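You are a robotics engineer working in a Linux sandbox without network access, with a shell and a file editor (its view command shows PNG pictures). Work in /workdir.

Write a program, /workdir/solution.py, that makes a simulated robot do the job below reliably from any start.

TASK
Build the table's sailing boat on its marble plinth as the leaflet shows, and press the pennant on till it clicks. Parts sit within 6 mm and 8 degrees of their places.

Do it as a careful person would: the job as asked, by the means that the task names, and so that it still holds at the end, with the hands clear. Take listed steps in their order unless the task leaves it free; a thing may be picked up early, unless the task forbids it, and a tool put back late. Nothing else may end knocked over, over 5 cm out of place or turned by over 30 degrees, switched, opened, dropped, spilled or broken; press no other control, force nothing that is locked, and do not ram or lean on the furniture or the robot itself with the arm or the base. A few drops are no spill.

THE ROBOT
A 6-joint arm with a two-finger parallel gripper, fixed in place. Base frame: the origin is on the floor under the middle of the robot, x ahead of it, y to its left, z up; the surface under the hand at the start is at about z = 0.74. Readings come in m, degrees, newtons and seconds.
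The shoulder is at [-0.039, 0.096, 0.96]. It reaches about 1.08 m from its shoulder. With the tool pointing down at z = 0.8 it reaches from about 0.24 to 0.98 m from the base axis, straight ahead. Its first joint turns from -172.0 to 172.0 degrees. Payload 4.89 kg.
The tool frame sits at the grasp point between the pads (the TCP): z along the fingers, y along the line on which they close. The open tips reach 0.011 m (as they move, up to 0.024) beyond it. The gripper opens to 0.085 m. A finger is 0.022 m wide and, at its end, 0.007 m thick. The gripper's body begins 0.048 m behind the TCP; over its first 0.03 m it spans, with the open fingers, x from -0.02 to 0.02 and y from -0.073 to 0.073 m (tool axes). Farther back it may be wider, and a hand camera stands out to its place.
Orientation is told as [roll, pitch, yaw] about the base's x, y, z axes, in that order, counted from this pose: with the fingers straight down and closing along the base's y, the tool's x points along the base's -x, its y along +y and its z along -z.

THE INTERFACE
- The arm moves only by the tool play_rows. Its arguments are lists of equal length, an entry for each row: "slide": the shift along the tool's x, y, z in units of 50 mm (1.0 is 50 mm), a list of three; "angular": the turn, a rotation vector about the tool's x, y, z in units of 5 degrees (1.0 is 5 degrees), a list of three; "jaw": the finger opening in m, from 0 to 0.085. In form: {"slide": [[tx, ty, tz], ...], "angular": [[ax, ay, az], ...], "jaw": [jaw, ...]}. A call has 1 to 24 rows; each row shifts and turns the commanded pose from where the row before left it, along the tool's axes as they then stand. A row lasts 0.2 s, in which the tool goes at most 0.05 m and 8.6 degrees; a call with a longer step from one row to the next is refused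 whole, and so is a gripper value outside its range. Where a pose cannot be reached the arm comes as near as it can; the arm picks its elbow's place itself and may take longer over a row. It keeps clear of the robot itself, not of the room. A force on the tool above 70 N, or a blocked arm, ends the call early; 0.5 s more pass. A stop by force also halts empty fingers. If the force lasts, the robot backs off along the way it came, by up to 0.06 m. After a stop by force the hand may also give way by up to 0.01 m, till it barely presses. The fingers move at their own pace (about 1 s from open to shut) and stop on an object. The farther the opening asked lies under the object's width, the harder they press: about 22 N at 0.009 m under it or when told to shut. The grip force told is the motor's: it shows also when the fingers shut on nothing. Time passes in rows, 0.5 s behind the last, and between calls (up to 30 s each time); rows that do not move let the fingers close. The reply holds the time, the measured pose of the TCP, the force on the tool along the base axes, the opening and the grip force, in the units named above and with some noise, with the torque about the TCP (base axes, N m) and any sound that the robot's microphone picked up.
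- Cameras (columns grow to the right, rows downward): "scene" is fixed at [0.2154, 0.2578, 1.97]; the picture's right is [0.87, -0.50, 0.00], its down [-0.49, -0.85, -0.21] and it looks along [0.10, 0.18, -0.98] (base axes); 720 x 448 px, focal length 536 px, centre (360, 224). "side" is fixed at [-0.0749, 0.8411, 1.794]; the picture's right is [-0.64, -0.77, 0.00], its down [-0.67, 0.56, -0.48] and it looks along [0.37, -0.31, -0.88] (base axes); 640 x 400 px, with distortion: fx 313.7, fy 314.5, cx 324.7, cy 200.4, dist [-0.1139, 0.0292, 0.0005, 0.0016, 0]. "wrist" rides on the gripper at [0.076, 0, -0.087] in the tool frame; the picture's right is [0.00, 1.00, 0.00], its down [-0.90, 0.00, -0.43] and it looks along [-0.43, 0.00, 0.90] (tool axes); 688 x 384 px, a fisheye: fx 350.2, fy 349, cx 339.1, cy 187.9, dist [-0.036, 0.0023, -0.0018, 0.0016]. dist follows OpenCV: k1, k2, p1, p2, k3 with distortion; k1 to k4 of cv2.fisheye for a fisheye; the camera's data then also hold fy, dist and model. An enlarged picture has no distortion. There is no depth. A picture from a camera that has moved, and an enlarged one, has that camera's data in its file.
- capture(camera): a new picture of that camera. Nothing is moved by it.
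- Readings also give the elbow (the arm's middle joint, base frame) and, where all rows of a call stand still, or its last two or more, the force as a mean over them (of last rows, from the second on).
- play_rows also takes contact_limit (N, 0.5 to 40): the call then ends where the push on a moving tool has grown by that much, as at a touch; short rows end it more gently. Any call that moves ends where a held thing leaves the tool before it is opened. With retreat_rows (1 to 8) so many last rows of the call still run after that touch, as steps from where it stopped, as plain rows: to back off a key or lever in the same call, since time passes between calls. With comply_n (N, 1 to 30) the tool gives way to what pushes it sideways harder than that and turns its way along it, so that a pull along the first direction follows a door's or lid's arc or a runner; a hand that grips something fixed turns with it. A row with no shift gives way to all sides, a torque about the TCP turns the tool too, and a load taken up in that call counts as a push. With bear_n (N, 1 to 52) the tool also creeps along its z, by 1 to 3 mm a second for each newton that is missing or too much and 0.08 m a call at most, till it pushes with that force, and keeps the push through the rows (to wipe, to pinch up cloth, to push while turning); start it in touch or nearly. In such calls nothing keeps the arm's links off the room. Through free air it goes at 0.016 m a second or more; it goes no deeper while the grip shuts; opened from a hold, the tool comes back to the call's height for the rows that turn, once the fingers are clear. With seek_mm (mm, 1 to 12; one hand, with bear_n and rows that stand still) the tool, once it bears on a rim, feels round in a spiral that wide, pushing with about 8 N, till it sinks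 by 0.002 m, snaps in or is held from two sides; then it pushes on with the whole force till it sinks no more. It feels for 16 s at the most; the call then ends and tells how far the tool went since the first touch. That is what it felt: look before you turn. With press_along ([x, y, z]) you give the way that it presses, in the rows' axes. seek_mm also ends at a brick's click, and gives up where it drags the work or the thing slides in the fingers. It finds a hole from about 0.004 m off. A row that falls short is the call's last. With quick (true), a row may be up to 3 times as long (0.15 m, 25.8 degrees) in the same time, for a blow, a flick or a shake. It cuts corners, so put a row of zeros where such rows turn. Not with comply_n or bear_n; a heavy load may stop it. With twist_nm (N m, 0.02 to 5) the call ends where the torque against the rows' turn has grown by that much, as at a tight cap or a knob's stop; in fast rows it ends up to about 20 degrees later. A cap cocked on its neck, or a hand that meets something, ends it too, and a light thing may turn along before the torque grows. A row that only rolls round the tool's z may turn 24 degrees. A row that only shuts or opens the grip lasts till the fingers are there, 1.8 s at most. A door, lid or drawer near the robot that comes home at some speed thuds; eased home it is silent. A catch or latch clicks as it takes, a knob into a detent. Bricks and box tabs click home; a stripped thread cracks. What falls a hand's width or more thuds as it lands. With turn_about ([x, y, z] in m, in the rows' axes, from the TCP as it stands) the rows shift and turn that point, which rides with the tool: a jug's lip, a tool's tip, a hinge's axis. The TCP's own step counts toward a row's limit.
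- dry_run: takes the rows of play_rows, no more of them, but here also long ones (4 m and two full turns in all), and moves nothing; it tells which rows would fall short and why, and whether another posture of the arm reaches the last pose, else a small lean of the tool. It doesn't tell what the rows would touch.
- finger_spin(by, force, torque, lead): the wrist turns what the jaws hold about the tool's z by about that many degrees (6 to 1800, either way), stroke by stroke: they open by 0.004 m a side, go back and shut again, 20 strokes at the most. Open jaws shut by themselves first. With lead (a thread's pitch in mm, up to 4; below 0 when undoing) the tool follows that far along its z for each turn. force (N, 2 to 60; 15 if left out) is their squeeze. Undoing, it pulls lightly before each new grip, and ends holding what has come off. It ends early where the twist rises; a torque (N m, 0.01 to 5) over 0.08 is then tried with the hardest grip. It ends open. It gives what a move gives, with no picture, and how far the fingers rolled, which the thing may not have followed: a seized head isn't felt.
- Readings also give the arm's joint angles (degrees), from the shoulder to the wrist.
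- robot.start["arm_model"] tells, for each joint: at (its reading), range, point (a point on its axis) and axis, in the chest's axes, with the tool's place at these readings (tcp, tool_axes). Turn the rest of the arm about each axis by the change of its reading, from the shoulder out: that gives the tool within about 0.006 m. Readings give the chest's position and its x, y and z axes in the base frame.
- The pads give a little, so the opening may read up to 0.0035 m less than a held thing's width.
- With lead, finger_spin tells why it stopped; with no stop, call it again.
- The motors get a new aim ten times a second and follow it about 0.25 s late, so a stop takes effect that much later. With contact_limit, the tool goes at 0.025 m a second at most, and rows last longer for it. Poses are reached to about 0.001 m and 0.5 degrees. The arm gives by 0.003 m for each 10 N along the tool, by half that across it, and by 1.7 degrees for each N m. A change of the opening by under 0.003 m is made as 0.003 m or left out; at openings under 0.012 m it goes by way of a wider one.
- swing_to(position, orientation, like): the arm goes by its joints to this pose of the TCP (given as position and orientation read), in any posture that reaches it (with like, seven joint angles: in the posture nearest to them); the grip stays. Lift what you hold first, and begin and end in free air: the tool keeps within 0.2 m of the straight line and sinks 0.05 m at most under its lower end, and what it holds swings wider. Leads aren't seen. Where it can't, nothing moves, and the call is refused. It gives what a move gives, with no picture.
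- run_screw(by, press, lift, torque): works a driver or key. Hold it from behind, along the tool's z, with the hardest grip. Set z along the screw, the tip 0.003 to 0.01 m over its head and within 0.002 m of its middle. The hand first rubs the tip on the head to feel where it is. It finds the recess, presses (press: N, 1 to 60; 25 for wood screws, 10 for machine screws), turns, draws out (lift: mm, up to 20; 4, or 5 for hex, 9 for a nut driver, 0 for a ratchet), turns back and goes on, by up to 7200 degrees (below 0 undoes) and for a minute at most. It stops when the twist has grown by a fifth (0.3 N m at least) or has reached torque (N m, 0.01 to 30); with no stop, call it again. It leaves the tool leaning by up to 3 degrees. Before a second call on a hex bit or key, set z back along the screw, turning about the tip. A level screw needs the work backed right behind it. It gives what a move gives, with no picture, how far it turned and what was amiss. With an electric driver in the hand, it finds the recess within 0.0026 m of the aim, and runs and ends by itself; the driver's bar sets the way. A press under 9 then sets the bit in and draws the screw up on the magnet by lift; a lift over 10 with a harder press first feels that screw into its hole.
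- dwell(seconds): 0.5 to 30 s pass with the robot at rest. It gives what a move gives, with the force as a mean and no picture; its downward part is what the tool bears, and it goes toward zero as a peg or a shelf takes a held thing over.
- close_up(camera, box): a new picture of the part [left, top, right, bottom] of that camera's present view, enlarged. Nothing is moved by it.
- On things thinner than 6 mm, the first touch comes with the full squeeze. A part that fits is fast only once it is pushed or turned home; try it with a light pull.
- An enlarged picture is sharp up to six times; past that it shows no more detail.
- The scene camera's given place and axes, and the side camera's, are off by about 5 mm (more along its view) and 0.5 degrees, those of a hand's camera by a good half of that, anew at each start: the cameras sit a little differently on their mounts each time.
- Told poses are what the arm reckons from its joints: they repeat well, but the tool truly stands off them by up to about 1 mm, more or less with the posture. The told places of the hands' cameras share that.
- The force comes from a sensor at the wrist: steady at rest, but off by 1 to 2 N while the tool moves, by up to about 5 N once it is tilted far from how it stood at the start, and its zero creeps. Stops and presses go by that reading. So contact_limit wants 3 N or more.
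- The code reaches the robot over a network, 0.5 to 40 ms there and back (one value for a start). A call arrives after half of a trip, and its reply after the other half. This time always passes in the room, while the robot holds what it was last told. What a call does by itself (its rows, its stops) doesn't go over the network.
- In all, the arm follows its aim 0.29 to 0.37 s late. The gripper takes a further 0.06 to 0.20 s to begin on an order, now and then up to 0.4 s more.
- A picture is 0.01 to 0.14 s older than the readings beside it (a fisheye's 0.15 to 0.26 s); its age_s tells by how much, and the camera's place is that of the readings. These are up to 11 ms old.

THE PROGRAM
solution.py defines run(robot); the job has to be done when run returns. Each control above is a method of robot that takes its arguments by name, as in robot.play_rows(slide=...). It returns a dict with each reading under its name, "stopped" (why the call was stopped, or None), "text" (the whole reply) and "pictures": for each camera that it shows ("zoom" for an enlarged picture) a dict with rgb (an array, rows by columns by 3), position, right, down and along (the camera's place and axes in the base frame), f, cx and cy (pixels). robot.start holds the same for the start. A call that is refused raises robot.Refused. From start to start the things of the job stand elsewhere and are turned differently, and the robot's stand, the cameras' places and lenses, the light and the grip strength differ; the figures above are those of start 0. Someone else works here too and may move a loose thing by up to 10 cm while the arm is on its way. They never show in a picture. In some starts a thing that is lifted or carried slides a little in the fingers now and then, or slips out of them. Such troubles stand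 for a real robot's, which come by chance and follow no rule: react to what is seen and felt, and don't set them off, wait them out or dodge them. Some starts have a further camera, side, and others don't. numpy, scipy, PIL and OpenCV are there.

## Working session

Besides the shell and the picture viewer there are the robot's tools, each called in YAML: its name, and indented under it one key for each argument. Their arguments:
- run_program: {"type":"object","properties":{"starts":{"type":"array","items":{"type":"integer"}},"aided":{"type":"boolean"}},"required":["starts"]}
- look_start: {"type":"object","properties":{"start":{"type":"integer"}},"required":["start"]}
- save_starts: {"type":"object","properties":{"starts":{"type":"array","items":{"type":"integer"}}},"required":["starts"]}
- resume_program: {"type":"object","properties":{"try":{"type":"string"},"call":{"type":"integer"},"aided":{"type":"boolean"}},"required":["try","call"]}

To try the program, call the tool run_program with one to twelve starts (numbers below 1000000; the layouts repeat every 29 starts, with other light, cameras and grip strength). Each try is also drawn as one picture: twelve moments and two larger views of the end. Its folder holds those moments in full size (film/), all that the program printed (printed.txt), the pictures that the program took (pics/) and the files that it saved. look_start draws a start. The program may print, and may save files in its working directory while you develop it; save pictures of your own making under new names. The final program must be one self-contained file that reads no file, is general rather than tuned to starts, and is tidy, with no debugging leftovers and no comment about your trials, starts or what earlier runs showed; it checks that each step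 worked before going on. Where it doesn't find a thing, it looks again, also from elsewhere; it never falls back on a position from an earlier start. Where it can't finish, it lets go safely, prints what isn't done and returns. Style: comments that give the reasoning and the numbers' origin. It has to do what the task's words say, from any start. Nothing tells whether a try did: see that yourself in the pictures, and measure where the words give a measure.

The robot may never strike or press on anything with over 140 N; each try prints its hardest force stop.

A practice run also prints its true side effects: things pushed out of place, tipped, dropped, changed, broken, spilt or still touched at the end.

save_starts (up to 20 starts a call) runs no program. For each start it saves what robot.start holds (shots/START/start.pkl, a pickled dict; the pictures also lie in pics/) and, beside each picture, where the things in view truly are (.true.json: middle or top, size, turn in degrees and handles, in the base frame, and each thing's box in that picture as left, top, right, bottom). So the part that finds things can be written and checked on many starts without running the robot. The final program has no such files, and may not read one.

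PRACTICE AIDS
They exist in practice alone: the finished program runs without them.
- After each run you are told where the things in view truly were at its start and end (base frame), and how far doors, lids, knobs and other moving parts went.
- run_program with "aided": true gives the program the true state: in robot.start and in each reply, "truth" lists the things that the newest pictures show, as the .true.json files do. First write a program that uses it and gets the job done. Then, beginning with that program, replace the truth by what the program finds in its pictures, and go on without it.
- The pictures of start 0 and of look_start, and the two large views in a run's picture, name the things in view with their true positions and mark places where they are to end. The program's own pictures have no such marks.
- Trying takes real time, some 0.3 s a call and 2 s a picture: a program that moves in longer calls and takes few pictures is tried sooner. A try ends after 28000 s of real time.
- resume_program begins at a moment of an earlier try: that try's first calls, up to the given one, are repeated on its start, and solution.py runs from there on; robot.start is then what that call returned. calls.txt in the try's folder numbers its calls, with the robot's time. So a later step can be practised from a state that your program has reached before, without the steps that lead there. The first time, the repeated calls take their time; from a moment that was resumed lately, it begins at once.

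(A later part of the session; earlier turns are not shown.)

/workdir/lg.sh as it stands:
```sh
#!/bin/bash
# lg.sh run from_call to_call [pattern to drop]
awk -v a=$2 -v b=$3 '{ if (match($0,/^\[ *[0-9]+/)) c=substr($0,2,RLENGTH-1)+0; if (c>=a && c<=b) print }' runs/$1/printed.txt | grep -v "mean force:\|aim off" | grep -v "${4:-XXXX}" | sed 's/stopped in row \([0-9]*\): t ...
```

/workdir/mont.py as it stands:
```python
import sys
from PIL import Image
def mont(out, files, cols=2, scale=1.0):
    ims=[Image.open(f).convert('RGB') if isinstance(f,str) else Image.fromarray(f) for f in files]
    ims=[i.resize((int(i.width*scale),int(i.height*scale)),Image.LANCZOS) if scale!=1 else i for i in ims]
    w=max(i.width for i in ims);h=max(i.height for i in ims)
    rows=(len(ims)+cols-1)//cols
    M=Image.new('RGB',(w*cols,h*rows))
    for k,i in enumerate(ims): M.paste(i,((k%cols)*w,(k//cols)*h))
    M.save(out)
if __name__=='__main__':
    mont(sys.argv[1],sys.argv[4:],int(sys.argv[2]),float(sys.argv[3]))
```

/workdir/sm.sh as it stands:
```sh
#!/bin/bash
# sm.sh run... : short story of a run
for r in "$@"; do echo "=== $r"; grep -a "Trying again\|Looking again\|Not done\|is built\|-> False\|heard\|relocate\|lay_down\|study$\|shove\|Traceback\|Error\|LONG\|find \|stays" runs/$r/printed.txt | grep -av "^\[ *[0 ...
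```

```bash
cd /workdir; cat src/40_fit.py src/25_parts.py
```

```text
# --------------------------------------------------------------------------- fitting outlines

def tone(rgb):
    """Colours as two log ratios, which shadows hardly change, and a weakened brightness."""
    logs = np.log(np.asarray(rgb, np.float32) + 8)
    return np.stack([logs[..., 0] - logs[..., 1], logs[..., 2] - logs[..., 1],
                     0.35 * logs.mean(-1)], -1)


TONES = tone(list(PAINTS.values()))


class Picture:
    """An undistorted picture; `mount` is the pose of the camera as the robot tells it."""

    def __init__(self, data, tool=None, jaw=None):
        self.rgb = np.asarray(data["rgb"])[..., :3].astype(np.float32)
        axes = np.array([data["right"], data["down"], data["along"]], float).T
        self.mount = pose(data["position"], Rotation.from_matrix(axes).as_matrix())
        self.camera = self.mount
        self.focus = float(data["f"])
        # The told centre counts from the picture's corner, array indices from a pixel's middle.
        self.centre = np.array([data["cx"], data["cy"]], float) - 0.5
        self.size = np.array(self.rgb.shape[1::-1])
        self.play = 0.0       # how far the camera may be from where it is thought to be
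        self.hidden = np.zeros(self.rgb.shape[:2], bool)
        self.hand = [] if tool is None else [(hand_shape(round(jaw * 1000)), tool)]

    @property
    def eye(self):
        return self.camera[:3, 3]

    @cached_property
    def green(self):
        """The pixels that show the table's cloth."""
        tones = tone(cv2.blur(self.rgb, (3, 3)))
        return (tones[..., 0] < -0.08) & (tones[..., 1] < 0.02) & (tones[..., :2].sum(-1) < -0.25)

    def seen_from(self, camera):
        moved = copy.copy(self)
        moved.camera = camera
        return moved

    def reduced(self, scale):
        """The same picture with fewer pixels, and with its colour cast judged by the cloth."""
        small = copy.copy(self)
        small.rgb = cv2.resize(self.rgb, None, fx=scale, fy=scale, interpolation=cv2.INTER_AREA)
        small.size = np.array(small.rgb.shape[1::-1])
        small.hidden = cv2.resize(self.hidden.astype(np.float32), small.size,
                                  interpolation=cv2.INTER_AREA) > 0
        small.focus, small.centre = self.focus * scale, (self.centre + 0.5) * scale - 0.5
        green = self.green & ~self.hidden
        if green.mean() > 0.03:       # shadows and glare are local, so the cloth nearby counts most
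            cloth = cv2.resize(np.dstack([self.rgb * green[..., None], green]), (36, 36),
                               interpolation=cv2.INTER_AREA)
            cloth = cv2.GaussianBlur(cloth, (0, 0), 1.5) + 0.05 * cloth.mean((0, 1))
            small.rgb *= PAINTS["table"] / cv2.resize(cloth[..., :3] / cloth[..., 3:], small.size)
        return small

    def project(self, points, camera=None):
        local = apply(inverse(self.camera if camera is None else camera), points)
        return local[..., :2] / np.maximum(local[..., 2:], 1e-4) * self.focus + self.centre

    def rays(self, pixels):
        flat = (np.asarray(pixels, float) - self.centre) / self.focus
        return unit(np.c_[flat, np.ones(len(flat))]) @ self.camera[:3, :3].T

    def at_height(self, pixels, height):
        """Where the rays through these pixels meet a level plane."""
        rays = self.rays(pixels)
        return self.eye + rays * (height - self.eye[2]) / np.minimum(rays[:, 2:], -1e-3)

    def contains(self, pixels, border=0):
        return np.all((pixels >= border) & (pixels <= self.size - 1 - border), axis=-1)

    def sample(self, pixels, image=None):
        """Colours at a two-dimensional array of pixel places."""
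        return cv2.remap(self.rgb if image is None else image, pixels.astype(np.float32), None,
                         cv2.INTER_LINEAR, borderMode=cv2.BORDER_REPLICATE)

    def trace(self, pixels, bodies):
        return trace(self.eye, self.rays(pixels), bodies)


def trace(eye, rays, bodies):
    """What rays meet among (shape, place) pairs: the distance, the body, its solid, its paint."""
    reach = np.full(len(rays), np.inf)
    body, solid = np.full(len(rays), -1), np.zeros(len(rays), int)
    paint = np.full(len(rays), PAINT["table"])
    for number, (shape, place) in enumerate(bodies):
        far, which = shape.cast(apply(inverse(place), eye), rays @ place[:3, :3])
        nearer = far < reach
        reach[nearer], body[nearer], solid[nearer] = far[nearer], number, which[nearer]
        paint[nearer] = shape.paints[which[nearer]]
    return reach, body, solid, paint


def in_sight(eye, points, bodies):
    """The share of the points that none of the bodies hides."""
    reach = trace(eye, unit(points - eye), bodies)[0]
    return float(np.mean(reach > np.linalg.norm(points - eye, axis=1) - 0.002))


class Outline:
    """Points on the visible paint borders of a shape, and where one picture shows them."""

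    def __init__(self, picture, shape, place, others=(), count=500):
        self.picture = picture
        edges = shape.rim(apply(inverse(place), picture.eye))
        ends = apply(place, shape.corners[edges[:, :2]])
        in_front = np.all((ends - picture.eye) @ picture.camera[:3, 2] > 0.01, axis=1)
        edges, ends = edges[in_front], ends[in_front]
        flat = picture.project(ends)
        lengths = np.minimum(np.linalg.norm(flat[:, 1] - flat[:, 0], axis=1), 3000) + 1e-9
        total = np.r_[0, np.cumsum(lengths)]
        marks = np.arange(1.0, total[-1], np.clip(total[-1] / (2 * count), 2.0, 8.0))
        index = np.searchsorted(total, marks) - 1
        share = ((marks - total[index]) / lengths[index])[:, None]
        edges, flat = edges[index], flat[index]
        points = shape.corners[edges[:, 0]] * (1 - share) + shape.corners[edges[:, 1]] * share
        pixels = picture.project(apply(place, points))
        normals = unit(flat[:, 1] - flat[:, 0])[:, ::-1] * (1, -1)

        # A ray to each side of a point tells whether it is in sight, and between which paints.
        keep = picture.contains(pixels, 4)
        keep[keep] = ~picture.hidden[tuple(pixels[keep].astype(int).T[::-1])]
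        edges, share, points, pixels, normals = (
            array[keep] for array in (edges, share, points, pixels, normals))
        bodies = [(shape, place), *others, *picture.hand]
        sides = [picture.trace(pixels + 1.2 * sign * normals, bodies) for sign in (-1, 1)]
        own = [(body == 0) & (solid == edges[:, 4]) for _, body, solid, _ in sides]
        normals[own[1]] *= -1
        inside = shape.paints[edges[:, 4]]
        outside = np.where(own[1], sides[0][3], sides[1][3])
        beyond = np.where(own[1], sides[0][0], sides[1][0])
        distance = np.linalg.norm(apply(place, points) - picture.eye, axis=1)
        contrast = TONES[outside] - TONES[inside]
        # Wood before wood shows only by its shading, and only where there is a gap behind it.
        faint = np.linalg.norm(contrast, axis=1) < 0.2
        keep = ((own[0] != own[1]) & (outside != PAINT["hand"])
                & (beyond > distance + np.where(faint, 0.004, -0.0012)))
        self.edges, self.share, self.points = edges[keep], share[keep], points[keep]
        self.pixels, self.normals = pixels[keep], normals[keep]
        self.contrast, self.faint = contrast[keep], faint[keep]
        self.scale = distance[keep] / picture.focus
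        self.found = self.pixels
        self.weight = np.zeros(len(self.points))

    def search(self, width):
        """Looks for each border up to `width` metres to either side of where it should be."""
        count = len(self.points)
        if count == 0:
            return self
        span = max(3.0, width / np.median(self.scale))
        step = max(0.5, span / 40)
        offsets = np.arange(-span - 3, span + 3.01, step)
        lines = self.pixels[:, None] + offsets[:, None] * self.normals[:, None]
        along = (self.normals[:, ::-1] * (1, -1))[:, None]
        colours = sum(self.picture.sample(lines + k * along) for k in (-1.5, 0, 1.5)) / 3
        colours = gaussian_filter1d(colours, max(1.0, 0.7 / step), axis=1, mode="nearest")
        lag = max(1, round(1.5 / step))
        change = tone(np.roll(colours, -lag, 1)) - tone(np.roll(colours, lag, 1))
        size = np.maximum(np.linalg.norm(self.contrast, axis=1), 0.2)
        match = np.einsum("nsc,nc->ns", change, self.contrast / size[:, None] ** 2)
        match[self.faint] = np.linalg.norm(change[self.faint], axis=2) / 0.2
        score = np.minimum(match, 0.35 + 0.3 * match) * (1 - 0.6 * (offsets / span) ** 2)
        score[:, np.abs(offsets) > span] = 0
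        score[~self.picture.contains(lines, 2)] = 0
        rows, best = np.arange(count), np.clip(score.argmax(1), 2 * lag, len(offsets) - 2 * lag - 1)

        # Ratios shift a blurred border toward its dark side; the plain colours' slope does not.
        jump = unit(colours[rows, best + lag] - colours[rows, best - lag])
        slope = np.einsum("nsc,nc->ns", np.gradient(colours, axis=1), jump)
        peak = np.where(np.abs(np.arange(len(offsets)) - best[:, None]) <= lag, slope, -1).argmax(1)
        peak = np.clip(peak, 1, len(offsets) - 2)
        before, top, after = (slope[rows, peak + k] for k in (-1, 0, 1))
        fine = np.clip((after - before) / np.maximum(2 * (2 * top - before - after), 1e-6), -1, 1)
        self.found = self.pixels + (offsets[peak] + fine * step)[:, None] * self.normals
        self.weight = np.clip((match[rows, best] - 0.1) / 0.25, 0, 1)
        self.weight[self.faint] *= 0.4 if width <= 0.001 else 0.0
        return self

    def across(self):
        """For each point, how nearly its border runs across the main run of the clear ones."""
        normals = self.normals[~self.faint]
        return (self.normals @ np.linalg.eigh(normals.T @ normals)[1][:, 0]) ** 2

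    def misfit(self, place, camera=None):
        """How far, in metres, each point lies off its border with the shape at this place."""
        pixels = self.picture.project(apply(place, self.points), camera)
        return np.sum((pixels - self.found) * self.normals, axis=1) * self.scale


def refine(outlines, misfits, step, spread, width):
    """Robust least squares: the step that makes `misfits(step)` small, given its prior spread."""
    weight = np.concatenate([outline.weight for outline in outlines])
    tolerance = np.maximum(width / 5, np.concatenate([outline.scale for outline in outlines]) / 2)
    # Neighbouring points err alike, so eight of them count as one reading, good to 0.1 mm at best.
    weight = weight / 8 / np.maximum(tolerance, 1e-4) ** 2
    for _ in range(3):
        misfit = misfits(step)
        slopes = np.array([misfits(step + 1e-6 * way) - misfit for way in np.eye(len(step))]) / 1e-6
        weighted = slopes * weight / (1 + (misfit / tolerance) ** 2) ** 2
        step = step - np.linalg.solve(weighted @ slopes.T + np.diag(spread ** -2.0),
                                      weighted @ misfit + step / spread ** 2)
    return step


def narrowing(width):
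    """Search widths from the given one down to 0.6 mm; the first is used twice, to get near."""
    return np.r_[width, np.geomspace(width, 0.0006, 1 + int(np.ceil(np.log2(width / 0.0006))))]


def spreads(shift, swing):
    """Six standard deviations, from millimetres and degrees."""
    return np.r_[np.broadcast_to(shift, 3) / 1000, np.radians(np.broadcast_to(swing, 3))]


GOOD_FIT = 0.45       # true fits bear out 0.6 to 0.95 of an outline, false ones under 0.35
MUCH_DOUBT = 0.6      # more than this says that a thing is not where it was fitted


class Fit(namedtuple("Fit", "place support doubt")):
    """A fitted place, with how far the pictures speak for it and against it (each 0 to 1)."""

    @property
    def merit(self):
        return self.support - self.doubt

    @property
    def sound(self):
        return self.support > GOOD_FIT and self.doubt < MUCH_DOUBT


def fit(pictures, shape, place, spread, others=(), width=0.004, frame=None):
    """Moves a shape till its outline lies on the borders in the pictures.

    `spread` tells how far it may be expected to move, along and about the axes of `frame` (the
    base axes at the shape's middle, if none is given).
    """
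    frame = pose(apply(place, shape.middle)) if frame is None else frame
    local = inverse(frame) @ place
    step = np.zeros(8)        # the last two numbers shift a camera within its play

    def unpack(trial):
        return frame @ nudge(trial) @ local, [
            picture.camera @ pose(np.r_[trial[6:], 0] * picture.play) for picture in pictures]

    def misfits(trial):
        moved, cameras = unpack(trial)
        return np.concatenate([one.misfit(moved, camera) for one, camera in zip(outlines, cameras)])

    for reach in narrowing(width):
        place, cameras = unpack(step)
        outlines = [Outline(picture.seen_from(camera), shape, place, others).search(reach)
                    for picture, camera in zip(pictures, cameras)]
        step = refine(outlines, misfits, step, np.r_[spread, 1, 1], reach)
    return Fit(unpack(step)[0], *judge(outlines, misfits(step)))


def judge(outlines, misfit):
    """The shares of the clear outline points that were found where they belong, and were not.

    A handful of points proves nothing either way. Long sides match wherever a thing lies along
    them, so the doubt is also taken among the few borders that run across them.
    """
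    clear = np.concatenate([~outline.faint for outline in outlines])
    scale = np.concatenate([outline.scale for outline in outlines])
    weight = np.concatenate([outline.weight for outline in outlines])
    found = weight * (np.abs(misfit) < np.maximum(0.0004, scale))
    across = np.concatenate([outline.across() for outline in outlines]) * clear
    return (found @ clear / (clear.sum() + 10),
            max((1 - found) @ clear / (clear.sum() + 10), (1 - found) @ across / (across.sum() + 5)))


def calibrate(pictures, bodies, camera_spread, body_spread=None):
    """Finds how a camera truly sits on its mount, from its pictures of well-known shapes.

    With `body_spread`, the first body's place is refined too. Returns the camera's correction
    and that body's fit.
    """
    shape, start = bodies[0]
    frame = pose(apply(start, shape.middle))
    # Each picture may be off by a little of its own, as the arm's told poses are.
    spread = np.r_[camera_spread, spreads(1e-6, 1e-6) if body_spread is None else body_spread,
                   np.tile(spreads(0.3, 0.04), len(pictures))]
    step = np.zeros(len(spread))

    def unpack(trial):
        correction, move, *own = map(nudge, trial.reshape(-1, 6))
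        places = [frame @ move @ inverse(frame) @ start] + [place for _, place in bodies[1:]]
        return places, [picture.mount @ correction @ one for picture, one in zip(pictures, own)]

    def misfits(trial):
        places, cameras = unpack(trial)
        return np.concatenate([outline.misfit(places[body], cameras[view])
                               for outline, (view, body) in zip(outlines, pairs)])

    pairs = list(np.ndindex(len(pictures), len(bodies)))
    for reach in narrowing(0.016):
        places, cameras = unpack(step)
        moved = [(body[0], place) for body, place in zip(bodies, places)]
        for picture, camera in zip(pictures, cameras):
            picture.camera = camera
        outlines = [Outline(pictures[view], *moved[body], moved[:body] + moved[body + 1:])
                    .search(reach) for view, body in pairs]
        step = refine(outlines, misfits, step, spread, reach)
    return nudge(step[:6]), Fit(unpack(step)[0][0], *judge(outlines, misfits(step)))


# --------------------------------------------------------------------------- the kit
# All sizes were measured in close-ups of the hand's camera. A part's frame has x toward the bow
# and z up; its origin lies on the axis of its tenon or hole, at the level that it is seated on.

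TABLE = 0.74
HOLE = 8.6                # square holes; the 8 mm tenons have chamfers of 0.9 mm
TENON = 22.0              # how deep a tenon goes in
DECK_HOLES = {"rudder": -145, "mizzen": -100, "wheel": -68, "main sail": 16, "jib": 112}
SPARE_X = {"sail block": -50, "fittings block": -71}      # each block has one empty hole
DECK_HALF_WIDTHS = (20.0, 22.6, 24.7, 26.45, 27.75, 28.6, 29.0, 29.05, 28.8, 28.2, 27.05, 25.2,
                    22.5, 18.95, 14.4, 8.8, 2.0)          # every 20 mm from stern to bow


def tenon(top):
    return np.vstack([box((-4, 4), (-4, 4), (top, 1.5 - TENON)),
                      box((-3.1, 3.1), (-3.1, 3.1), (-TENON,))]), "wood"


def plinth_solids():
    solids = [(rounded_box((-120, 120), (-50, 50), (0, 20), 1.5), "marble"),
              (box((-35, 35), (-50.4, -50), (3, 17)), "brass")]         # the name plate
    for x, radius in ((-50, 5.5), (50, 4.0)):       # the thick peg is the one toward the stern
        solids += [(lathe([(20, 13), (30, 13)], x), "brass"),
                   (lathe([(30, radius), (43, radius), (46, radius - 1.85)], x), "brass")]
    return solids


def hull_solids():
    def waterline(z, length, width):
        return np.array([(x * length, side * half * width, z) for side in (-1, 1)
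                         for x, half in zip(range(-160, 161, 20), DECK_HALF_WIDTHS)])
    lines = [waterline(0, 1, 1), waterline(-0.3, 1, 1), waterline(-26.4, 0.93, 0.94),
             waterline(-46, 0.75, 0.63)]
    solids = [(np.vstack(lines[k:k + 2]), paint) for k, paint in enumerate(("wood", "white", "navy"))]
    solids += [(square_hole(x, 0, 0, HOLE), "hole") for x in DECK_HOLES.values()]
    return solids + [(lathe([(0, 4), (8.5, 4), (12, 2.3)], -28), "brass"),      # the cabin's peg
                     (lathe([(0, 6), (12.5, 6), (16, 4)], 70), "brass")]        # the bollard


def wheel_solids():
    hub = np.array([-8.0, 0.0, 23.5])
    solids = [tenon(0), (rounded_box((-6, 6), (-6, 6), (0, 27.4), 0.9), "brass")]
    solids += [(piece[:, [2, 0, 1]] + hub, "wood") for piece in ring_pieces(12.55, 1.83, 16, 8)]
    for angle in np.arange(4) * np.pi / 4:
        spoke = 17 * np.array([0, np.cos(angle), np.sin(angle)])
        solids.append((rod(hub - spoke, hub + spoke, 1.13, 6), "wood"))
    return solids


def mast_solids(foot, top, boom, tack, clew, head, paint):
    """A round mast on a square tenon, with a boom (x, z, radius) and a triangular sail."""
    boom_end, boom_z, boom_radius = boom
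    return [tenon(foot), (lathe([(foot, 5.47), (top, 5.47)]), "wood"),
            (rod((-4.5, 0, boom_z), (boom_end, 0, boom_z), boom_radius), "wood"),
            (plate([(-5.2, tack), (clew, tack), (-5.2, head)], 2.5), paint)]


def block_solids(spare_x):
    return [(box((-85, 85), (-60, 60), (0, 30)), "pine"), (square_hole(spare_x, -35, 30, HOLE), "hole")]


SOLIDS = {
    "plinth": plinth_solids(),
    "hull": hull_solids(),
    "cabin": [(box((-62, 16), (-18, 18), (0, 20)), "blue")]
    + [(square_hole(x, 0, z, 10.3), "hole") for x, z in ((0, 20), (0, -0.05), (-44, -0.05))],
    "lifebuoy": [(piece + (0, 0, 5.3), "white" if k // 3 % 2 else "red")
                 for k, piece in enumerate(ring_pieces(12.75, 5.3, 24, 14))],
    "wheel": wheel_solids(),
    "rudder": [tenon(-0.4), (rounded_box((-34, 8), (-6, 6), (-0.4, 15), 1.4), "wood"),
               (plate([(-20, -0.4), (-34, -0.4), (-45.9, -28), (-20, -28)], 4.2), "navy")],
    "mizzen": mast_solids(22.8, 115.0, (-63.9, 34.0, 2.9), 37.3, -60.4, 110.3, "blue"),
    "jib": [tenon(28), (rod((20.5, 0, 24.3), (-78.2, 0, 141.7), 2.07), "wood"),
            (plate([(18.6, 24.4), (-73.8, 28.1), (-77.9, 140.5)], 2.4), "orange")],
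    "main sail": mast_solids(41.1, 165.0, (-99.9, 50.1, 2.9), 53.4, -96.6, 160.7, "white")
    + [(lathe([(165, 3.2), (176.3, 3.2), (178, 2.1)]), "brass")],
    "pennant": [(lathe([(0, 7.5), (18.7, 7.5), (22, 5.45)]), "brass"),
                (plate([(-7, 3.2), (-7, 19.6), (-41, 11.85)], 2.0), "red")],
    "sail block": block_solids(SPARE_X["sail block"]),
    "fittings block": block_solids(SPARE_X["fittings block"])
    + [(lathe([(30, 3), (38.5, 3), (40, 2.1)], 60) - (0, 35, 0), "pine")],      # the pennant's pin
    "leaflet": [(np.vstack([box((-210, 210), (-97, 50), (0,)), box((-210, 210), (53,), (265,)),
                            box((-130, 130), (97,), (0,))]), "white")],
}
SHAPES = {name: Shape(solids) for name, solids in SOLIDS.items()}

def both_sides(x, y, z):
    return [(x, y, z), (x, -y, z)]


# The ways in which a thing can lie, as its direction that then points down: the faces of its
# convex hull that have the centre of mass over them. The most usual one comes first.
BOTTOM, TOP = (0, 0, -1), (0, 0, 1)
DOWN_SIDES = {
    "hull": [BOTTOM, *both_sides(0.02, 0.91, -0.41), *both_sides(0.03, 1, -0.07)],
    "cabin": [BOTTOM, TOP, *both_sides(0, 1, 0)],
    "wheel": [(1, 0, 0), (-0.985, 0, -0.17), *both_sides(0.66, 0.75, 0),
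              *both_sides(0.14, 0.96, -0.25)],
    "rudder": [*both_sides(0, 1, 0), (0.25, 0, -0.97), TOP, (0.98, 0, -0.18)],
    "mizzen": both_sides(-0.04, 1, 0),
    "jib": both_sides(-0.027, 1, 0),
    "main sail": both_sides(-0.026, 1, 0),
    "pennant": [BOTTOM, TOP, *both_sides(-0.156, 0.988, 0)],
}
RESTS = {name: [shape.resting(side) for side in DOWN_SIDES.get(name, [BOTTOM])]
         for name, shape in SHAPES.items()}
```

```bash
cd /workdir; ./sm.sh 018_start3; ./lg.sh 018_start3 215 275 | cut -c1-150 | head -120
```

```text
=== 018_start3
[ 40    88]   identify -> False
[ 43    91]   identify -> False
[ 50   108]   identify -> False
[ 60   130]   identify -> False
[ 66   142]   identify -> False
[ 76   167]   identify -> False
[ 86   184]   find wheel
[ 92   198]    identify -> False
[ 96   208]    identify -> False
[ 99   210]    identify -> False
[108   226]    identify -> False
[114   238]    identify -> False
[118   250]    identify -> False
[224   412]   find wheel
[228   422]    identify -> False
[235   438]    identify -> False
[241   451]    identify -> False
[247   463]    identify -> False
     14 Trying again, as there is no free way for the arm.
Not done, as the wheel would not go in its place. Not in place: wheel, rudder, mizzen, jib, main sail, pennant.
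[269   506] lay_down
[218   402]   . 20 4 [430.9 655.4 843.6] F [0.1, -0.2, 1.0] w 0.0344 TOUCH 20
[218   402]  lower -> True
[218   402]  release
[220   406]   measure lifebuoy
[223   412]    fit#186 lifebuoy q=0.85 d=0.11 moved [-0.07 -0.93  0.99] [-0.27  0.26  0.38] err [0.34 0.37 1.1 ]
[223   412]   measure -> True
[223   412] DONE lifebuoy [-0.07 -0.93  0.99] [-0.27  0.26  0.38] cpu 75 pics 53
[223   412] build wheel
[223   412]  refresh
[224   412]   presence asse 0.59/0.6, asse 0.75/1.0, asse 0.75/0.5, rudd 0.00/0.0, whee 0.01/1.0
[224   412]   find wheel
[224   412]    identify wheel
[228   422]     fit#187 wheel q=0.00 d=0.00 moved [-0.   -0.   -0.02] [-0.01  0.    0.  ] err [496.14  38.61   7.7 ]
[228   422]     presence whee 0.02/1.0
[228   422]     fit#188 wheel q=0.17 d=0.00 moved [ 0.01 -0.18  2.74] [-1.15 -0.03  0.01] err [497.11  38.54   7.69]
[228   422]     presence whee 0.01/1.0
[228   422]     fit#189 wheel q=0.00 d=0.00 moved [-0.01  0.01 -0.07] [ 0.01  0.01 -0.  ] err [496.4   37.02   9.17]
[228   422]     presence whee 0.01/1.0
[228   422]     fit#190 wheel q=0.00 d=0.00 moved [-0.  0.  0.] [-0.19  0.   -0.  ] err [497.59  34.36   7.7 ]
[228   422]     presence whee 0.00/1.0
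[228   422]     fit#191 wheel q=0.00 d=0.00 moved [-0.    0.12 -0.1 ] [-0.22 -0.    0.  ] err [502.77  19.34   7.7 ]
[228   422]    presence whee -0.00/1.0
[228   422]    identify -> False
[228   422]    identify wheel
[232   432]     fit#192 wheel q=0.00 d=0.00 moved [-0.    0.06  0.31] [ 0.22  0.   -0.  ] err [480.23  52.97   7.63]
[232   432]     presence whee 0.08/1.0
[232   432]     fit#193 wheel q=0.00 d=0.00 moved [-0.    0.02 -0.31] [-0.04  0.01  0.  ] err [466.53  65.56   7.63]
[232   432]     presence whee 0.10/1.0
[232   432]     fit#194 wheel q=0.00 d=0.00 moved [-0.    0.01 -0.3 ] [-0.15 -0.    0.  ] err [499.18  51.85   7.63]
[232   432]     presence whee 0.08/1.0
[232   432]     fit#195 wheel q=0.00 d=0.00 moved [0. 0. 0.] [0. 0. 0.] err [486.01  52.86   7.63]
[232   432]     presence whee 0.07/1.0
[232   432]     fit#196 wheel q=0.00 d=0.00 moved [0.   0.09 0.17] [ 0.07  0.   -0.  ] err [481.57  61.45   7.63]
[235   438]     presence whee 0.04/1.0
[235   438]     fit#197 wheel q=0.00 d=0.00 moved [-0.13 -0.09 -0.27] [-0.89  0.14  2.56] err [466.71  77.01   4.88]
[235   438]     presence whee -0.04/1.0, whee -0.22/1.0
[235   438]     fit#198 wheel q=0.03 d=0.89 moved [ 0.07 -0.27 -1.52] [-4.99  2.69 -2.39] err [477.14  73.43  13.55]
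[235   438]     presence whee -0.20/1.0, whee -0.19/1.0
[235   438]     fit#199 wheel q=0.16 d=0.57 moved [ 0.58  1.5  -0.56] [-2.11  0.72  0.4 ] err [499.44  80.51   2.6 ]
[235   438]     presence whee -0.06/0.8, whee -0.12/1.0
[235   438]     fit#200 wheel q=0.13 d=0.35 moved [-0.01 -0.22  0.02] [ 1.97  1.54 -0.08] err [484.15  66.25  10.72]
[235   438]     presence whee -0.15/1.0, whee -0.14/1.0
[235   438]     fit#201 wheel q=0.07 d=0.82 moved [-0.65 -1.22 -1.72] [ 4.87 -1.5   0.65] err [482.35  73.3   11.36]
[235   438]    presence whee -0.22/1.0, whee -0.12/1.0
[235   438]    identify -> False
[235   438]    identify wheel
[238   445]     fit#202 wheel q=0.00 d=0.00 moved [0. 0. 0.] [0. 0. 0.] err [454.23  30.17   7.75]
[238   445]     presence whee 0.04/1.0
[238   445]     fit#203 wheel q=0.00 d=0.00 moved [ 0.   -0.36 -0.46] [ 0.16 -0.    0.  ] err [464.82  29.69   7.75]
[238   445]     presence whee 0.03/1.0
[238   445]     fit#204 wheel q=0.00 d=0.00 moved [0. 0. 0.] [0. 0. 0.] err [462.66  17.4    7.75]
[238   445]     presence whee 0.04/1.0
[238   445]     fit#205 wheel q=0.14 d=0.14 moved [-0.01 -2.03  0.05] [-2.35  0.02 -0.  ] err [461.32  12.62   7.75]
[238   445]     presence whee 0.03/1.0
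[238   445]     fit#206 wheel q=0.00 d=0.00 moved [ 0.   -0.18  0.04] [0.09 0.   0.  ] err [465.97  26.9    7.75]
[241   451]     presence whee 0.03/1.0
[241   451]     fit#207 wheel q=0.00 d=0.00 moved [-0.08 -0.05  0.08] [0.   0.06 0.03] err [454.15  25.79  42.  ]
[241   451]     presence whee -0.07/1.0, whee -0.32/1.0
[241   451]     fit#208 wheel q=0.00 d=0.00 moved [-0.08  0.09  0.03] [-0.04  0.26 -0.2 ] err [455.47  27.15  38.5 ]
[241   451]     presence whee -0.05/1.0, whee -0.29/1.0
[241   451]     fit#209 wheel q=0.09 d=0.00 moved [0.11 0.71 0.22] [ 0.93 -0.73  0.55] err [456.84  27.55  44.83]
[241   451]     presence whee -0.07/0.9, whee -0.29/1.0
[241   451]     fit#210 wheel q=0.11 d=0.05 moved [ 0.14 -0.1   0.1 ] [ 0.01 -0.39 -1.07] err [445.44  30.2   34.59]
[241   451]     presence whee -0.09/1.0, whee -0.32/1.0
[241   451]     fit#211 wheel q=0.18 d=0.10 moved [ 0.05 -0.33 -0.22] [-0.74 -0.29  1.65] err [458.4   25.06  47.39]
[241   451]    presence whee -0.08/0.9, whee -0.29/1.0
[241   451]    identify -> False
[244   458]    identify wheel
[247   463]     fit#212 wheel q=0.00 d=0.00 moved [-0.   -0.36  0.1 ] [-0.   -0.   -0.02] err [512.33   4.44  25.55]
[247   463]     presence whee 0.00/1.0
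[247   463]     fit#213 wheel q=0.00 d=0.00 moved [-0.   -0.04  0.38] [0.06 0.01 0.  ] err [496.29  32.93  25.55]
[247   463]     presence whee 0.01/1.0
[247   463]     fit#214 wheel q=0.00 d=0.00 moved [ 0.    0.01 -0.  ] [-0.01  0.   -0.  ] err [509.88  33.13  25.55]
[247   463]     presence whee -0.01/1.0
[247   463]     fit#215 wheel q=0.00 d=0.00 moved [-0.    0.03  0.1 ] [-0.14  0.    0.  ] err [496.64  29.41  25.55]
[247   463]     presence whee -0.02/1.0
[247   463]     fit#216 wheel q=0.00 d=0.47 moved [ 0.    0.16 -0.17] [ 0.58 -0.    0.  ] err [506.06   5.94  25.55]
[247   463]    presence whee -0.01/1.0
[247   463]    identify -> False
[247   463]    identify wheel
[250   469]     fit#217 wheel q=0.31 d=0.74 moved [0.79 0.09 0.78] [-0.05  0.05  0.09] err [11.89  7.08 12.  ]
[250   469]     presence whee 0.10/1.0
[250   469]     fit#218 wheel q=0.26 d=0.71 moved [-0.81 -0.43  1.22] [-0.5   3.41  0.82] err [10.75  8.92 12.02]
[250   469]     presence whee 0.08/1.0
[250   469]     fit#219 wheel q=0.34 d=0.74 moved [-0.06  0.99  0.4 ] [-1.41 -0.03 -0.19] err [12.07  6.03  7.37]
[250   469]     presence whee 0.09/1.0
[250   469]     fit#220 wheel q=0.00 d=0.00 moved [ 0.02 -0.01  0.07] [-0.03 -0.03 -0.06] err [-5.32  2.01  9.23]
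[250   469]     presence whee 0.11/1.0
[250   469]     fit#221 wheel q=0.00 d=0.00 moved [ 0.01  0.04 -0.12] [-0.14  0.07  0.03] err [-5.39  1.88  7.37]
[251   473]     presence whee 0.10/1.0
[253   474]     fit#222 wheel q=0.87 d=0.14 moved [-0.24  0.62 -1.31] [ 4.55  6.67 -5.49] err [-0.25  1.2   0.92]
[253   474]     presence whee 0.12/1.0, whee 0.20/1.0
[253   474]     fit#223 wheel q=0.84 d=0.17 moved [-0.05  0.29 -1.19] [ -7.79  -3.91 -26.31] err [-1.08  2.98  0.63]
[253   474]     presence whee 0.07/1.0, whee 0.13/1.0
[253   474]     fit#224 wheel q=0.76 d=0.38 moved [-0.61 -1.64 -0.22] [ 12.79   2.   -22.07] err [0.2  0.77 1.15]
[253   474]     presence whee 0.13/1.0, whee 0.18/1.0
[253   474]     fit#225 wheel q=0.53 d=0.68 moved [ 0.2  -3.49  1.97] [-13.14   2.83  21.6 ] err [-0.6   0.36  1.81]
[253   474]     presence whee 0.08/1.0, whee 0.17/1.0
[253   474]     fit#226 wheel q=0.41 d=0.53 moved [-0.43  0.77  0.51] [3.78 6.42 7.03] err [-2.92  0.2   1.07]
[253   474]    presence whee 0.08/1.0, whee 0.09/1.0
[253   474]    identify -> True
[253   474]  pick wheel
[253   474]   route
[253   474]   route -> hull w 0.032299999999999995 tcp [-8.   -6.12 38.27] z [ 0.    0.38 -0.92] 8.2s
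[256   491]   fit#227 wheel q=0.85 d=0.08 moved [-0.   -0.35  0.46] [ 0.06  0.41 -0.07] err [-0.01  1.17  1.47]
[256   491]   grasp 0.032299999999999995
[258   494]    . 8 5 [172.7 532.4 813.5] F [0.1, -0.4, -0.1] w 0.045 
[259   496]    . 6 5 [170.4 532.9 802. ] F [0.5, 0.2, -0.2] w 0.045 
[264   500]    feel [ 0.48  0.3  -0.29] [171.3 534.9 801.8] 0.045
[267   503]   feel [ 0.21  0.47 -0.49] [171.  534.8 810. ] 0.0316
[269   506]   feel [ 0.3   0.55 -0.21] [170.8 534.9 822.1] 0.0316
[269   506]  take_aim 0.35
Trying again, as there is no free way for the arm.
[269   506]  take_aim 0.35
Trying again, as there is no free way for the arm.
[269   506]  take_aim 0.35
Trying again, as there is no free way for the arm.
[269   506]  take_aim 0.35
Trying again, as there is no free way for the arm.
[269   506]  take_aim 0.35
```

```bash
cd /workdir; cat src/45_search.py; ./lg.sh 018_start2 50 62
```

```text
# --------------------------------------------------------------------------- searching

TONE_SPREAD = np.array([0.11, 0.12, 0.16])      # how much a paint's tone varies with the light


class Evidence:
    """How much better each paint explains each pixel than the things that are known already."""

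    def __init__(self, picture, known, radius, distance):
        # About 22 pixels to a thing's radius show its form and keep the search quick.
        self.picture = picture.reduced(min(1.0, 22 * distance / picture.focus / radius))
        columns, rows = self.picture.size
        pixels = np.indices((columns, rows)).T.reshape(-1, 2)
        bodies = [*known, *picture.hand]
        _, body, _, paint = self.picture.trace(pixels, bodies)
        paint = paint.reshape(rows, columns)
        # Nothing is read from the hand, nor from the leaflet, whose drawings show the very parts.
        unread = [k for k, (other, _) in enumerate(bodies) if other is SHAPES["leaflet"]]
        blind = np.isin(body, unread).reshape(rows, columns) | (paint == PAINT["hand"])
        self.seen = ~(grown(blind, 1) | self.picture.hidden)

        tones = tone(self.picture.rgb)
        match = np.array([np.exp(-0.5 * np.sum(((tones - one) / TONE_SPREAD) ** 2, -1) ** 0.7)
                          for one in TONES], np.float32)
        # A known thing's border may lie a pixel or two off, so its paint counts a little farther.
        expected = np.max([match[k] * grown(paint == k, 2 if k else 0) for k in np.unique(paint)], 0)
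        expected = np.maximum(expected, match[0])
        self.gain = (match - expected) * self.seen
        self.strange = np.maximum(self.gain[:-1].max(0), 0)

    def stencil(self, shape, place, zoom=2):
        """The paints that the shape shows at a place (-1 for none), and the first pixel's place."""
        points = apply(place, shape.corners)
        pixels = self.picture.project(points)
        first = np.floor(pixels.min(0)).astype(int) - 4
        size = np.minimum(np.ceil(pixels.max(0)).astype(int) + 5 - first, 400)
        canvas = np.zeros(size[::-1] * zoom, np.uint8)
        corners = np.split(((pixels - first) * zoom * 8).clip(0, 1e5).astype(np.int32),
                           shape.first_corner[1:])
        for k in np.argsort(np.maximum.reduceat(points[:, 2], shape.first_corner)):     # top last
            cv2.fillConvexPoly(canvas, cv2.convexHull(corners[k]), int(shape.paints[k]) + 1, shift=3)
        return canvas[::zoom, ::zoom].astype(int) - 1, first

    def scores(self, shape, place, reach):
        """The score for each shift of the shape by up to `reach` pixels, and the pixels it shows.

        A pixel counts for the shape if its paint explains it. Unexplained pixels close round the
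        shape count against it, since it then covers only a piece of something else.
        """
        paints, first = self.stencil(shape, place)
        covered = paints >= 0
        layers = [(self.gain[k], paints == k) for k in np.unique(paints[covered])]
        layers.append((self.strange, -0.7 * (grown(covered, 3) & ~grown(covered, 1))))
        first, size = first - reach, np.array(paints.shape[::-1]) + 2 * reach
        total = sum(cv2.matchTemplate(window(layer, first, size), mask.astype(np.float32),
                                      cv2.TM_CCORR) for layer, mask in layers)
        return total, window(self.seen, first + reach, size - 2 * reach)[covered]

    def presence(self, shape, place, reach=1):
        """The mean score of the shape's visible pixels, and the share of them that is visible.

        The score is 0.3 to 0.7 where the thing is, and negative over bare cloth.
        """
        total, seen = self.scores(shape, place, reach)
        return float(total.max() / (seen.sum() + 5)), float(seen.mean())

    def shows_paint(self, shape):
        """Whether there is enough unexplained paint of the shape's colours to be a part of it."""
        return np.sum(self.gain[np.unique(shape.paints)].max(0) > 0.25) > 40

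    def spots(self, shape, count):
        """The pixels round which most of the shape's paints are found."""
        found = np.maximum(self.gain[np.unique(shape.paints)].max(0), 0)
        radius = shape.radius * self.picture.focus / (self.picture.eye[2] - TABLE)
        found = cv2.GaussianBlur(found, (0, 0), radius / 3)
        peaks = []
        for _ in range(count):
            pixel = cv2.minMaxLoc(found)[3]
            peaks.append(pixel)
            cv2.circle(found, pixel, int(radius) + 1, 0, -1)
        return np.array(peaks)

    def search(self, shape, rests, spot, reach, step):
        """Tries the shape near a spot on its support, lying in each way and at each heading.

        Returns (score, place) pairs.
        """
        picture, found = self.picture, []
        reach = int(reach * picture.focus / np.linalg.norm(spot - picture.eye)) + 2
        for rest in rests:
            for yaw in range(0, 360, step):
                place = pose(spot) @ turn("z", yaw) @ rest
                _, score, _, shift = cv2.minMaxLoc(self.scores(shape, place, reach)[0])
                middle = apply(place, shape.middle)
                moved = picture.at_height([picture.project(middle) + shift - reach], middle[2])[0]
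                found.append((score, shifted(place, moved - middle)))
        return found


def search_in_space(evidences, shape, spot, reach):
    """Tries a shape near a spot at any turn, in views from several sides: (score, place) pairs."""
    found = []
    for rotation in Rotation.random(1500, 0).as_matrix():       # one lies within 20 degrees of any turn
        place = pose(spot, rotation) @ pose(-shape.middle)
        total, across, pulls = 0.0, [], []
        for evidence in evidences:
            picture = evidence.picture
            pixels = int(reach * picture.focus / np.linalg.norm(spot - picture.eye)) + 1
            _, score, _, shift = cv2.minMaxLoc(evidence.scores(shape, place, pixels)[0])
            ray = picture.rays([picture.project(spot) + shift - pixels])[0]
            total += score
            across.append(np.eye(3) - np.outer(ray, ray))
            pulls.append(across[-1] @ picture.eye)
        middle = np.linalg.solve(sum(across), sum(pulls))       # where the rays come nearest
        miss = np.linalg.norm(across[0] @ middle - pulls[0])
        found.append((total / (1 + (miss / 0.005) ** 2), shifted(place, middle - spot)))
    return found


def leading(found, shape, count, apart=25):
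    """The best-scoring places, leaving out those that differ little from a better one."""
    kept = []
    for _, place in sorted(found, key=lambda pair: -pair[0]):
        centred = place @ pose(shape.middle)
        gaps = [difference(centred, other @ pose(shape.middle)) for other in kept]
        if all(shift > shape.radius / 2 or swing > apart for shift, swing in gaps):
            kept.append(place)
            if len(kept) == count:
                break
    return kept


def grown(mask, pixels):
    return cv2.dilate(mask.astype(np.uint8), np.ones((2 * pixels + 1,) * 2, np.uint8)) > 0


def window(image, first, size):
    """A piece of an image, with zeros where it lies outside."""
    shift = np.array([[1, 0, -first[0]], [0, 1, -first[1]]], np.float32)
    return cv2.warpAffine(image.astype(np.float32, copy=False), shift, tuple(map(int, size)),
                          flags=cv2.INTER_NEAREST)


def arm_cover(joints):
    """Balls that enclose the robot but for its fingers: their middles and radii."""
    tool, line = posture(joints)
    middles, radii = arm_balls(line)
    boxes, halves = (array[5:] for array in hand_boxes(0))      # all but the fingers
    column = SHOULDER - np.outer(np.arange(0, 0.3, 0.1), UP)
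    return (np.vstack([middles, column, apply(tool, boxes)]),
            np.r_[radii, [0.1] * len(column), np.linalg.norm(halves, axis=1).clip(0, 0.05)] + 0.01)


def arm_mask(picture, joints):
    """The pixels of a fixed camera's picture that the robot may hide."""
    mask = np.zeros(picture.hidden.shape, np.uint8)
    for middle, radius in zip(*arm_cover(joints)):
        away = middle - picture.eye
        depth = away @ picture.camera[:3, 2]
        if depth > 0.1:       # a ball looks larger toward the picture's edge
            size = radius * picture.focus * np.linalg.norm(away) / depth ** 2
            cv2.circle(mask, tuple(map(int, picture.project(middle))), int(size), 1, -1)
    return mask > 0


def table_outline(picture):
    """The corners of the cloth as far as a fixed camera's picture shows it."""
    green = cv2.morphologyEx((picture.green & ~picture.hidden).astype(np.uint8), cv2.MORPH_OPEN,
                             np.ones((5, 5), np.uint8))
    _, labels, sizes, _ = cv2.connectedComponentsWithStats(green)
    large = 1 + np.flatnonzero(sizes[1:, cv2.CC_STAT_AREA] > 0.15 * sizes[1:, cv2.CC_STAT_AREA].max())
    return cv2.convexHull(cv2.findNonZero(np.isin(labels, large).astype(np.uint8)))[:, 0]


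[ 53   112]    feel [-0.02 -0.39 -0.44] [505.1 626.3 783. ] 0.0704
[ 56   116]   feel [-0.01 -0.08 -2.86] [504.5 626.  790.8] 0.0571
[ 57   118]   . 4  [504.8 626.3 806.6] F [-1.1, -2.0, 7.5] w 0.0512 
[ 58   119]   feel [-1.26 -1.18  9.51] [505.6 627.1 809.6] 0.0228
[ 58   119]  take_aim 0.35
[ 59   120]   . 24  [505.5 626.5 883.8] F [0.4, -0.1, -0.5] w 0.0 stopped in row 3: the held thing left the tool; the commanded pose is now the measured one
Trying again, as the hull has slipped out of the fingers.
[ 59   120]  find hull
[ 62   126]   fit#66 hull q=0.78 d=0.44 moved [ 5.23  2.42 -0.  ] [ 0.   -0.   -2.48] err [-1.24 -0.38 -0.  ]
[ 62   126]   fit#67 hull q=0.52 d=0.78 moved [ 1.92 -0.83 -0.  ] [-0.   -0.    0.94] err [ 17.11 -15.38  -0.  ]
[ 62   126]   fit#68 hull q=0.31 d=0.72 moved [-0.67  0.03 -0.1 ] [-0.03  1.14  0.51] err [18.3  -5.83 -1.64]
[ 62   126]   presence hull 0.61/1.0, hull 0.51/1.0, hull 0.30/1.0
[ 62   126]   identify hull
```

```bash
cd /workdir; cat dev/lib.py dev/t6.py; ls runs/018_start3 | grep -v "^f" ; tail -5 runs/018_start3/calls.txt; ls runs/018_start3/pics | tail -3
```

```text
import sys,pickle,json,time,os,glob
sys.path[:0]=['/workdir','/workdir/dev']
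for _f in sorted(glob.glob('/workdir/src/*.py')): exec(compile(open(_f).read(),_f,'exec'))
from mont import mont
np.set_printoptions(precision=3,suppress=True,linewidth=200)
def overlay(pic,bodies,only=None,r=8,im=None,col=(255,0,255)):
    im=np.ascontiguousarray(pic.rgb.astype(np.uint8)) if im is None else im
    for k,(sh,pl) in enumerate(bodies):
        if only is not None and k not in only: continue
        o=Outline(pic,sh,pl,bodies[:k]+bodies[k+1:]+pic.hand)
        for p in o.pixels: cv2.circle(im,tuple(np.round(p*8).astype(int)),r,col,-1,cv2.LINE_AA,3)
    return im
NAMES={'boat hull':'hull','blue cabin':'cabin','red lifebuoy':'lifebuoy','steering wheel':'wheel','boat rudder':'rudder','blue mizzen sail':'mizzen','orange jib sail':'jib','white main sail':'main sail','red pennant':'pennant','sail block':'sail block','fittings block':'fittings block','marble plinth':'plinth','leaflet':'leaflet'}
def truth(i):
    th={}
    for f in glob.glob(f'/workdir/shots/{i}/pics/*.true.json'):
        for x in json.load(open(f))['things']: th[NAMES.get(x['name'],x['name'])]=x
    return th
def start(i): return pickle.load(open(f'/workdir/shots/{i}/start.pkl','rb'))
# offline planner test
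from lib import *
W=pickle.load(open('/workdir/dev/worlds.pkl','rb'))
def world(i):
    w=World(); places,w.cloth=W[i]
    for n in ["leaflet","plinth",*SPARE_X,*STEPS]: w.set(n,places[n].copy())
    return w
if __name__=='__main__':
  for i in map(int,sys.argv[1:]):
    w=world(i); print('== start',i); j=np.delete(start(i)['joint angles'],2)
    for name in STEPS:
        for leg in range(4):
            t=time.process_time()
            src=w.berth_now(name)
            P=Planner(w,name)
            try: idx,berth=P.route(src)
            except TypeError as e:
                print('  FAIL',e,round(time.process_time()-t,1)); berth=STEPS[name][0]; w.set(name,w.place_of(berth)); break
            hold,width=P.tools[idx],P.widths[idx]
            g=[P.visit(b,hold,width) for b in (src,berth)]
            lean=[angle_between((w.place_of(b)@hold)[:3,2],-UP) for b in (src,berth)]
            t1=time.process_time()
            a=joints_for(w.place_of(src)@hold@pose((0,0,-APPROACH)))
            p1=Room(w.bodies()).path(j,a,g[0][1])
            a=joints_for(shifted(w.place_of(src)@hold,(src.entry+.02)*UP)); b=joints_for(shifted(w.place_of(berth)@hold,(berth.entry+.012)*UP))
            p2=Room(w.bodies([name])).path(a,b,width,apply(inverse(hold),SHAPES[name].cloud))
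            j=joints_for(w.place_of(berth)@hold@pose((0,0,-APPROACH)))
            print(f'  {name:9s}->{str(berth.carrier):14s} w{width*1000:4.0f} tcp{np.round(hold[:3,3]*1000)} z{np.round(hold[:3,2],2)} lean{np.round(lean)} gaps{[round(x[0]*1000,1) for x in g]} sight {tenon_in_sight(name,hold,width):.2f} rows {p1 and len(p1)} {p2 and len(p2)} t {t1-t:.1f} {time.process_time()-t1:.1f}',flush=True)
            w.set(name,w.place_of(berth))
            if berth in STEPS[name]: break
calls.txt
pics
printed.txt
solution.py
state_cabin.pkl
state_hull.pkl
state_lifebuoy.pkl
state_survey.pkl
273 525.8 s play_rows
274 526.6 s play_rows
275 527.6 s dwell
276 527.6 s close_up
277 531.6 s play_rows
289_zoom.png
310_zoom.json
310_zoom.png
```

View /workdir/runs/018_start3/f222_wheel.jpg

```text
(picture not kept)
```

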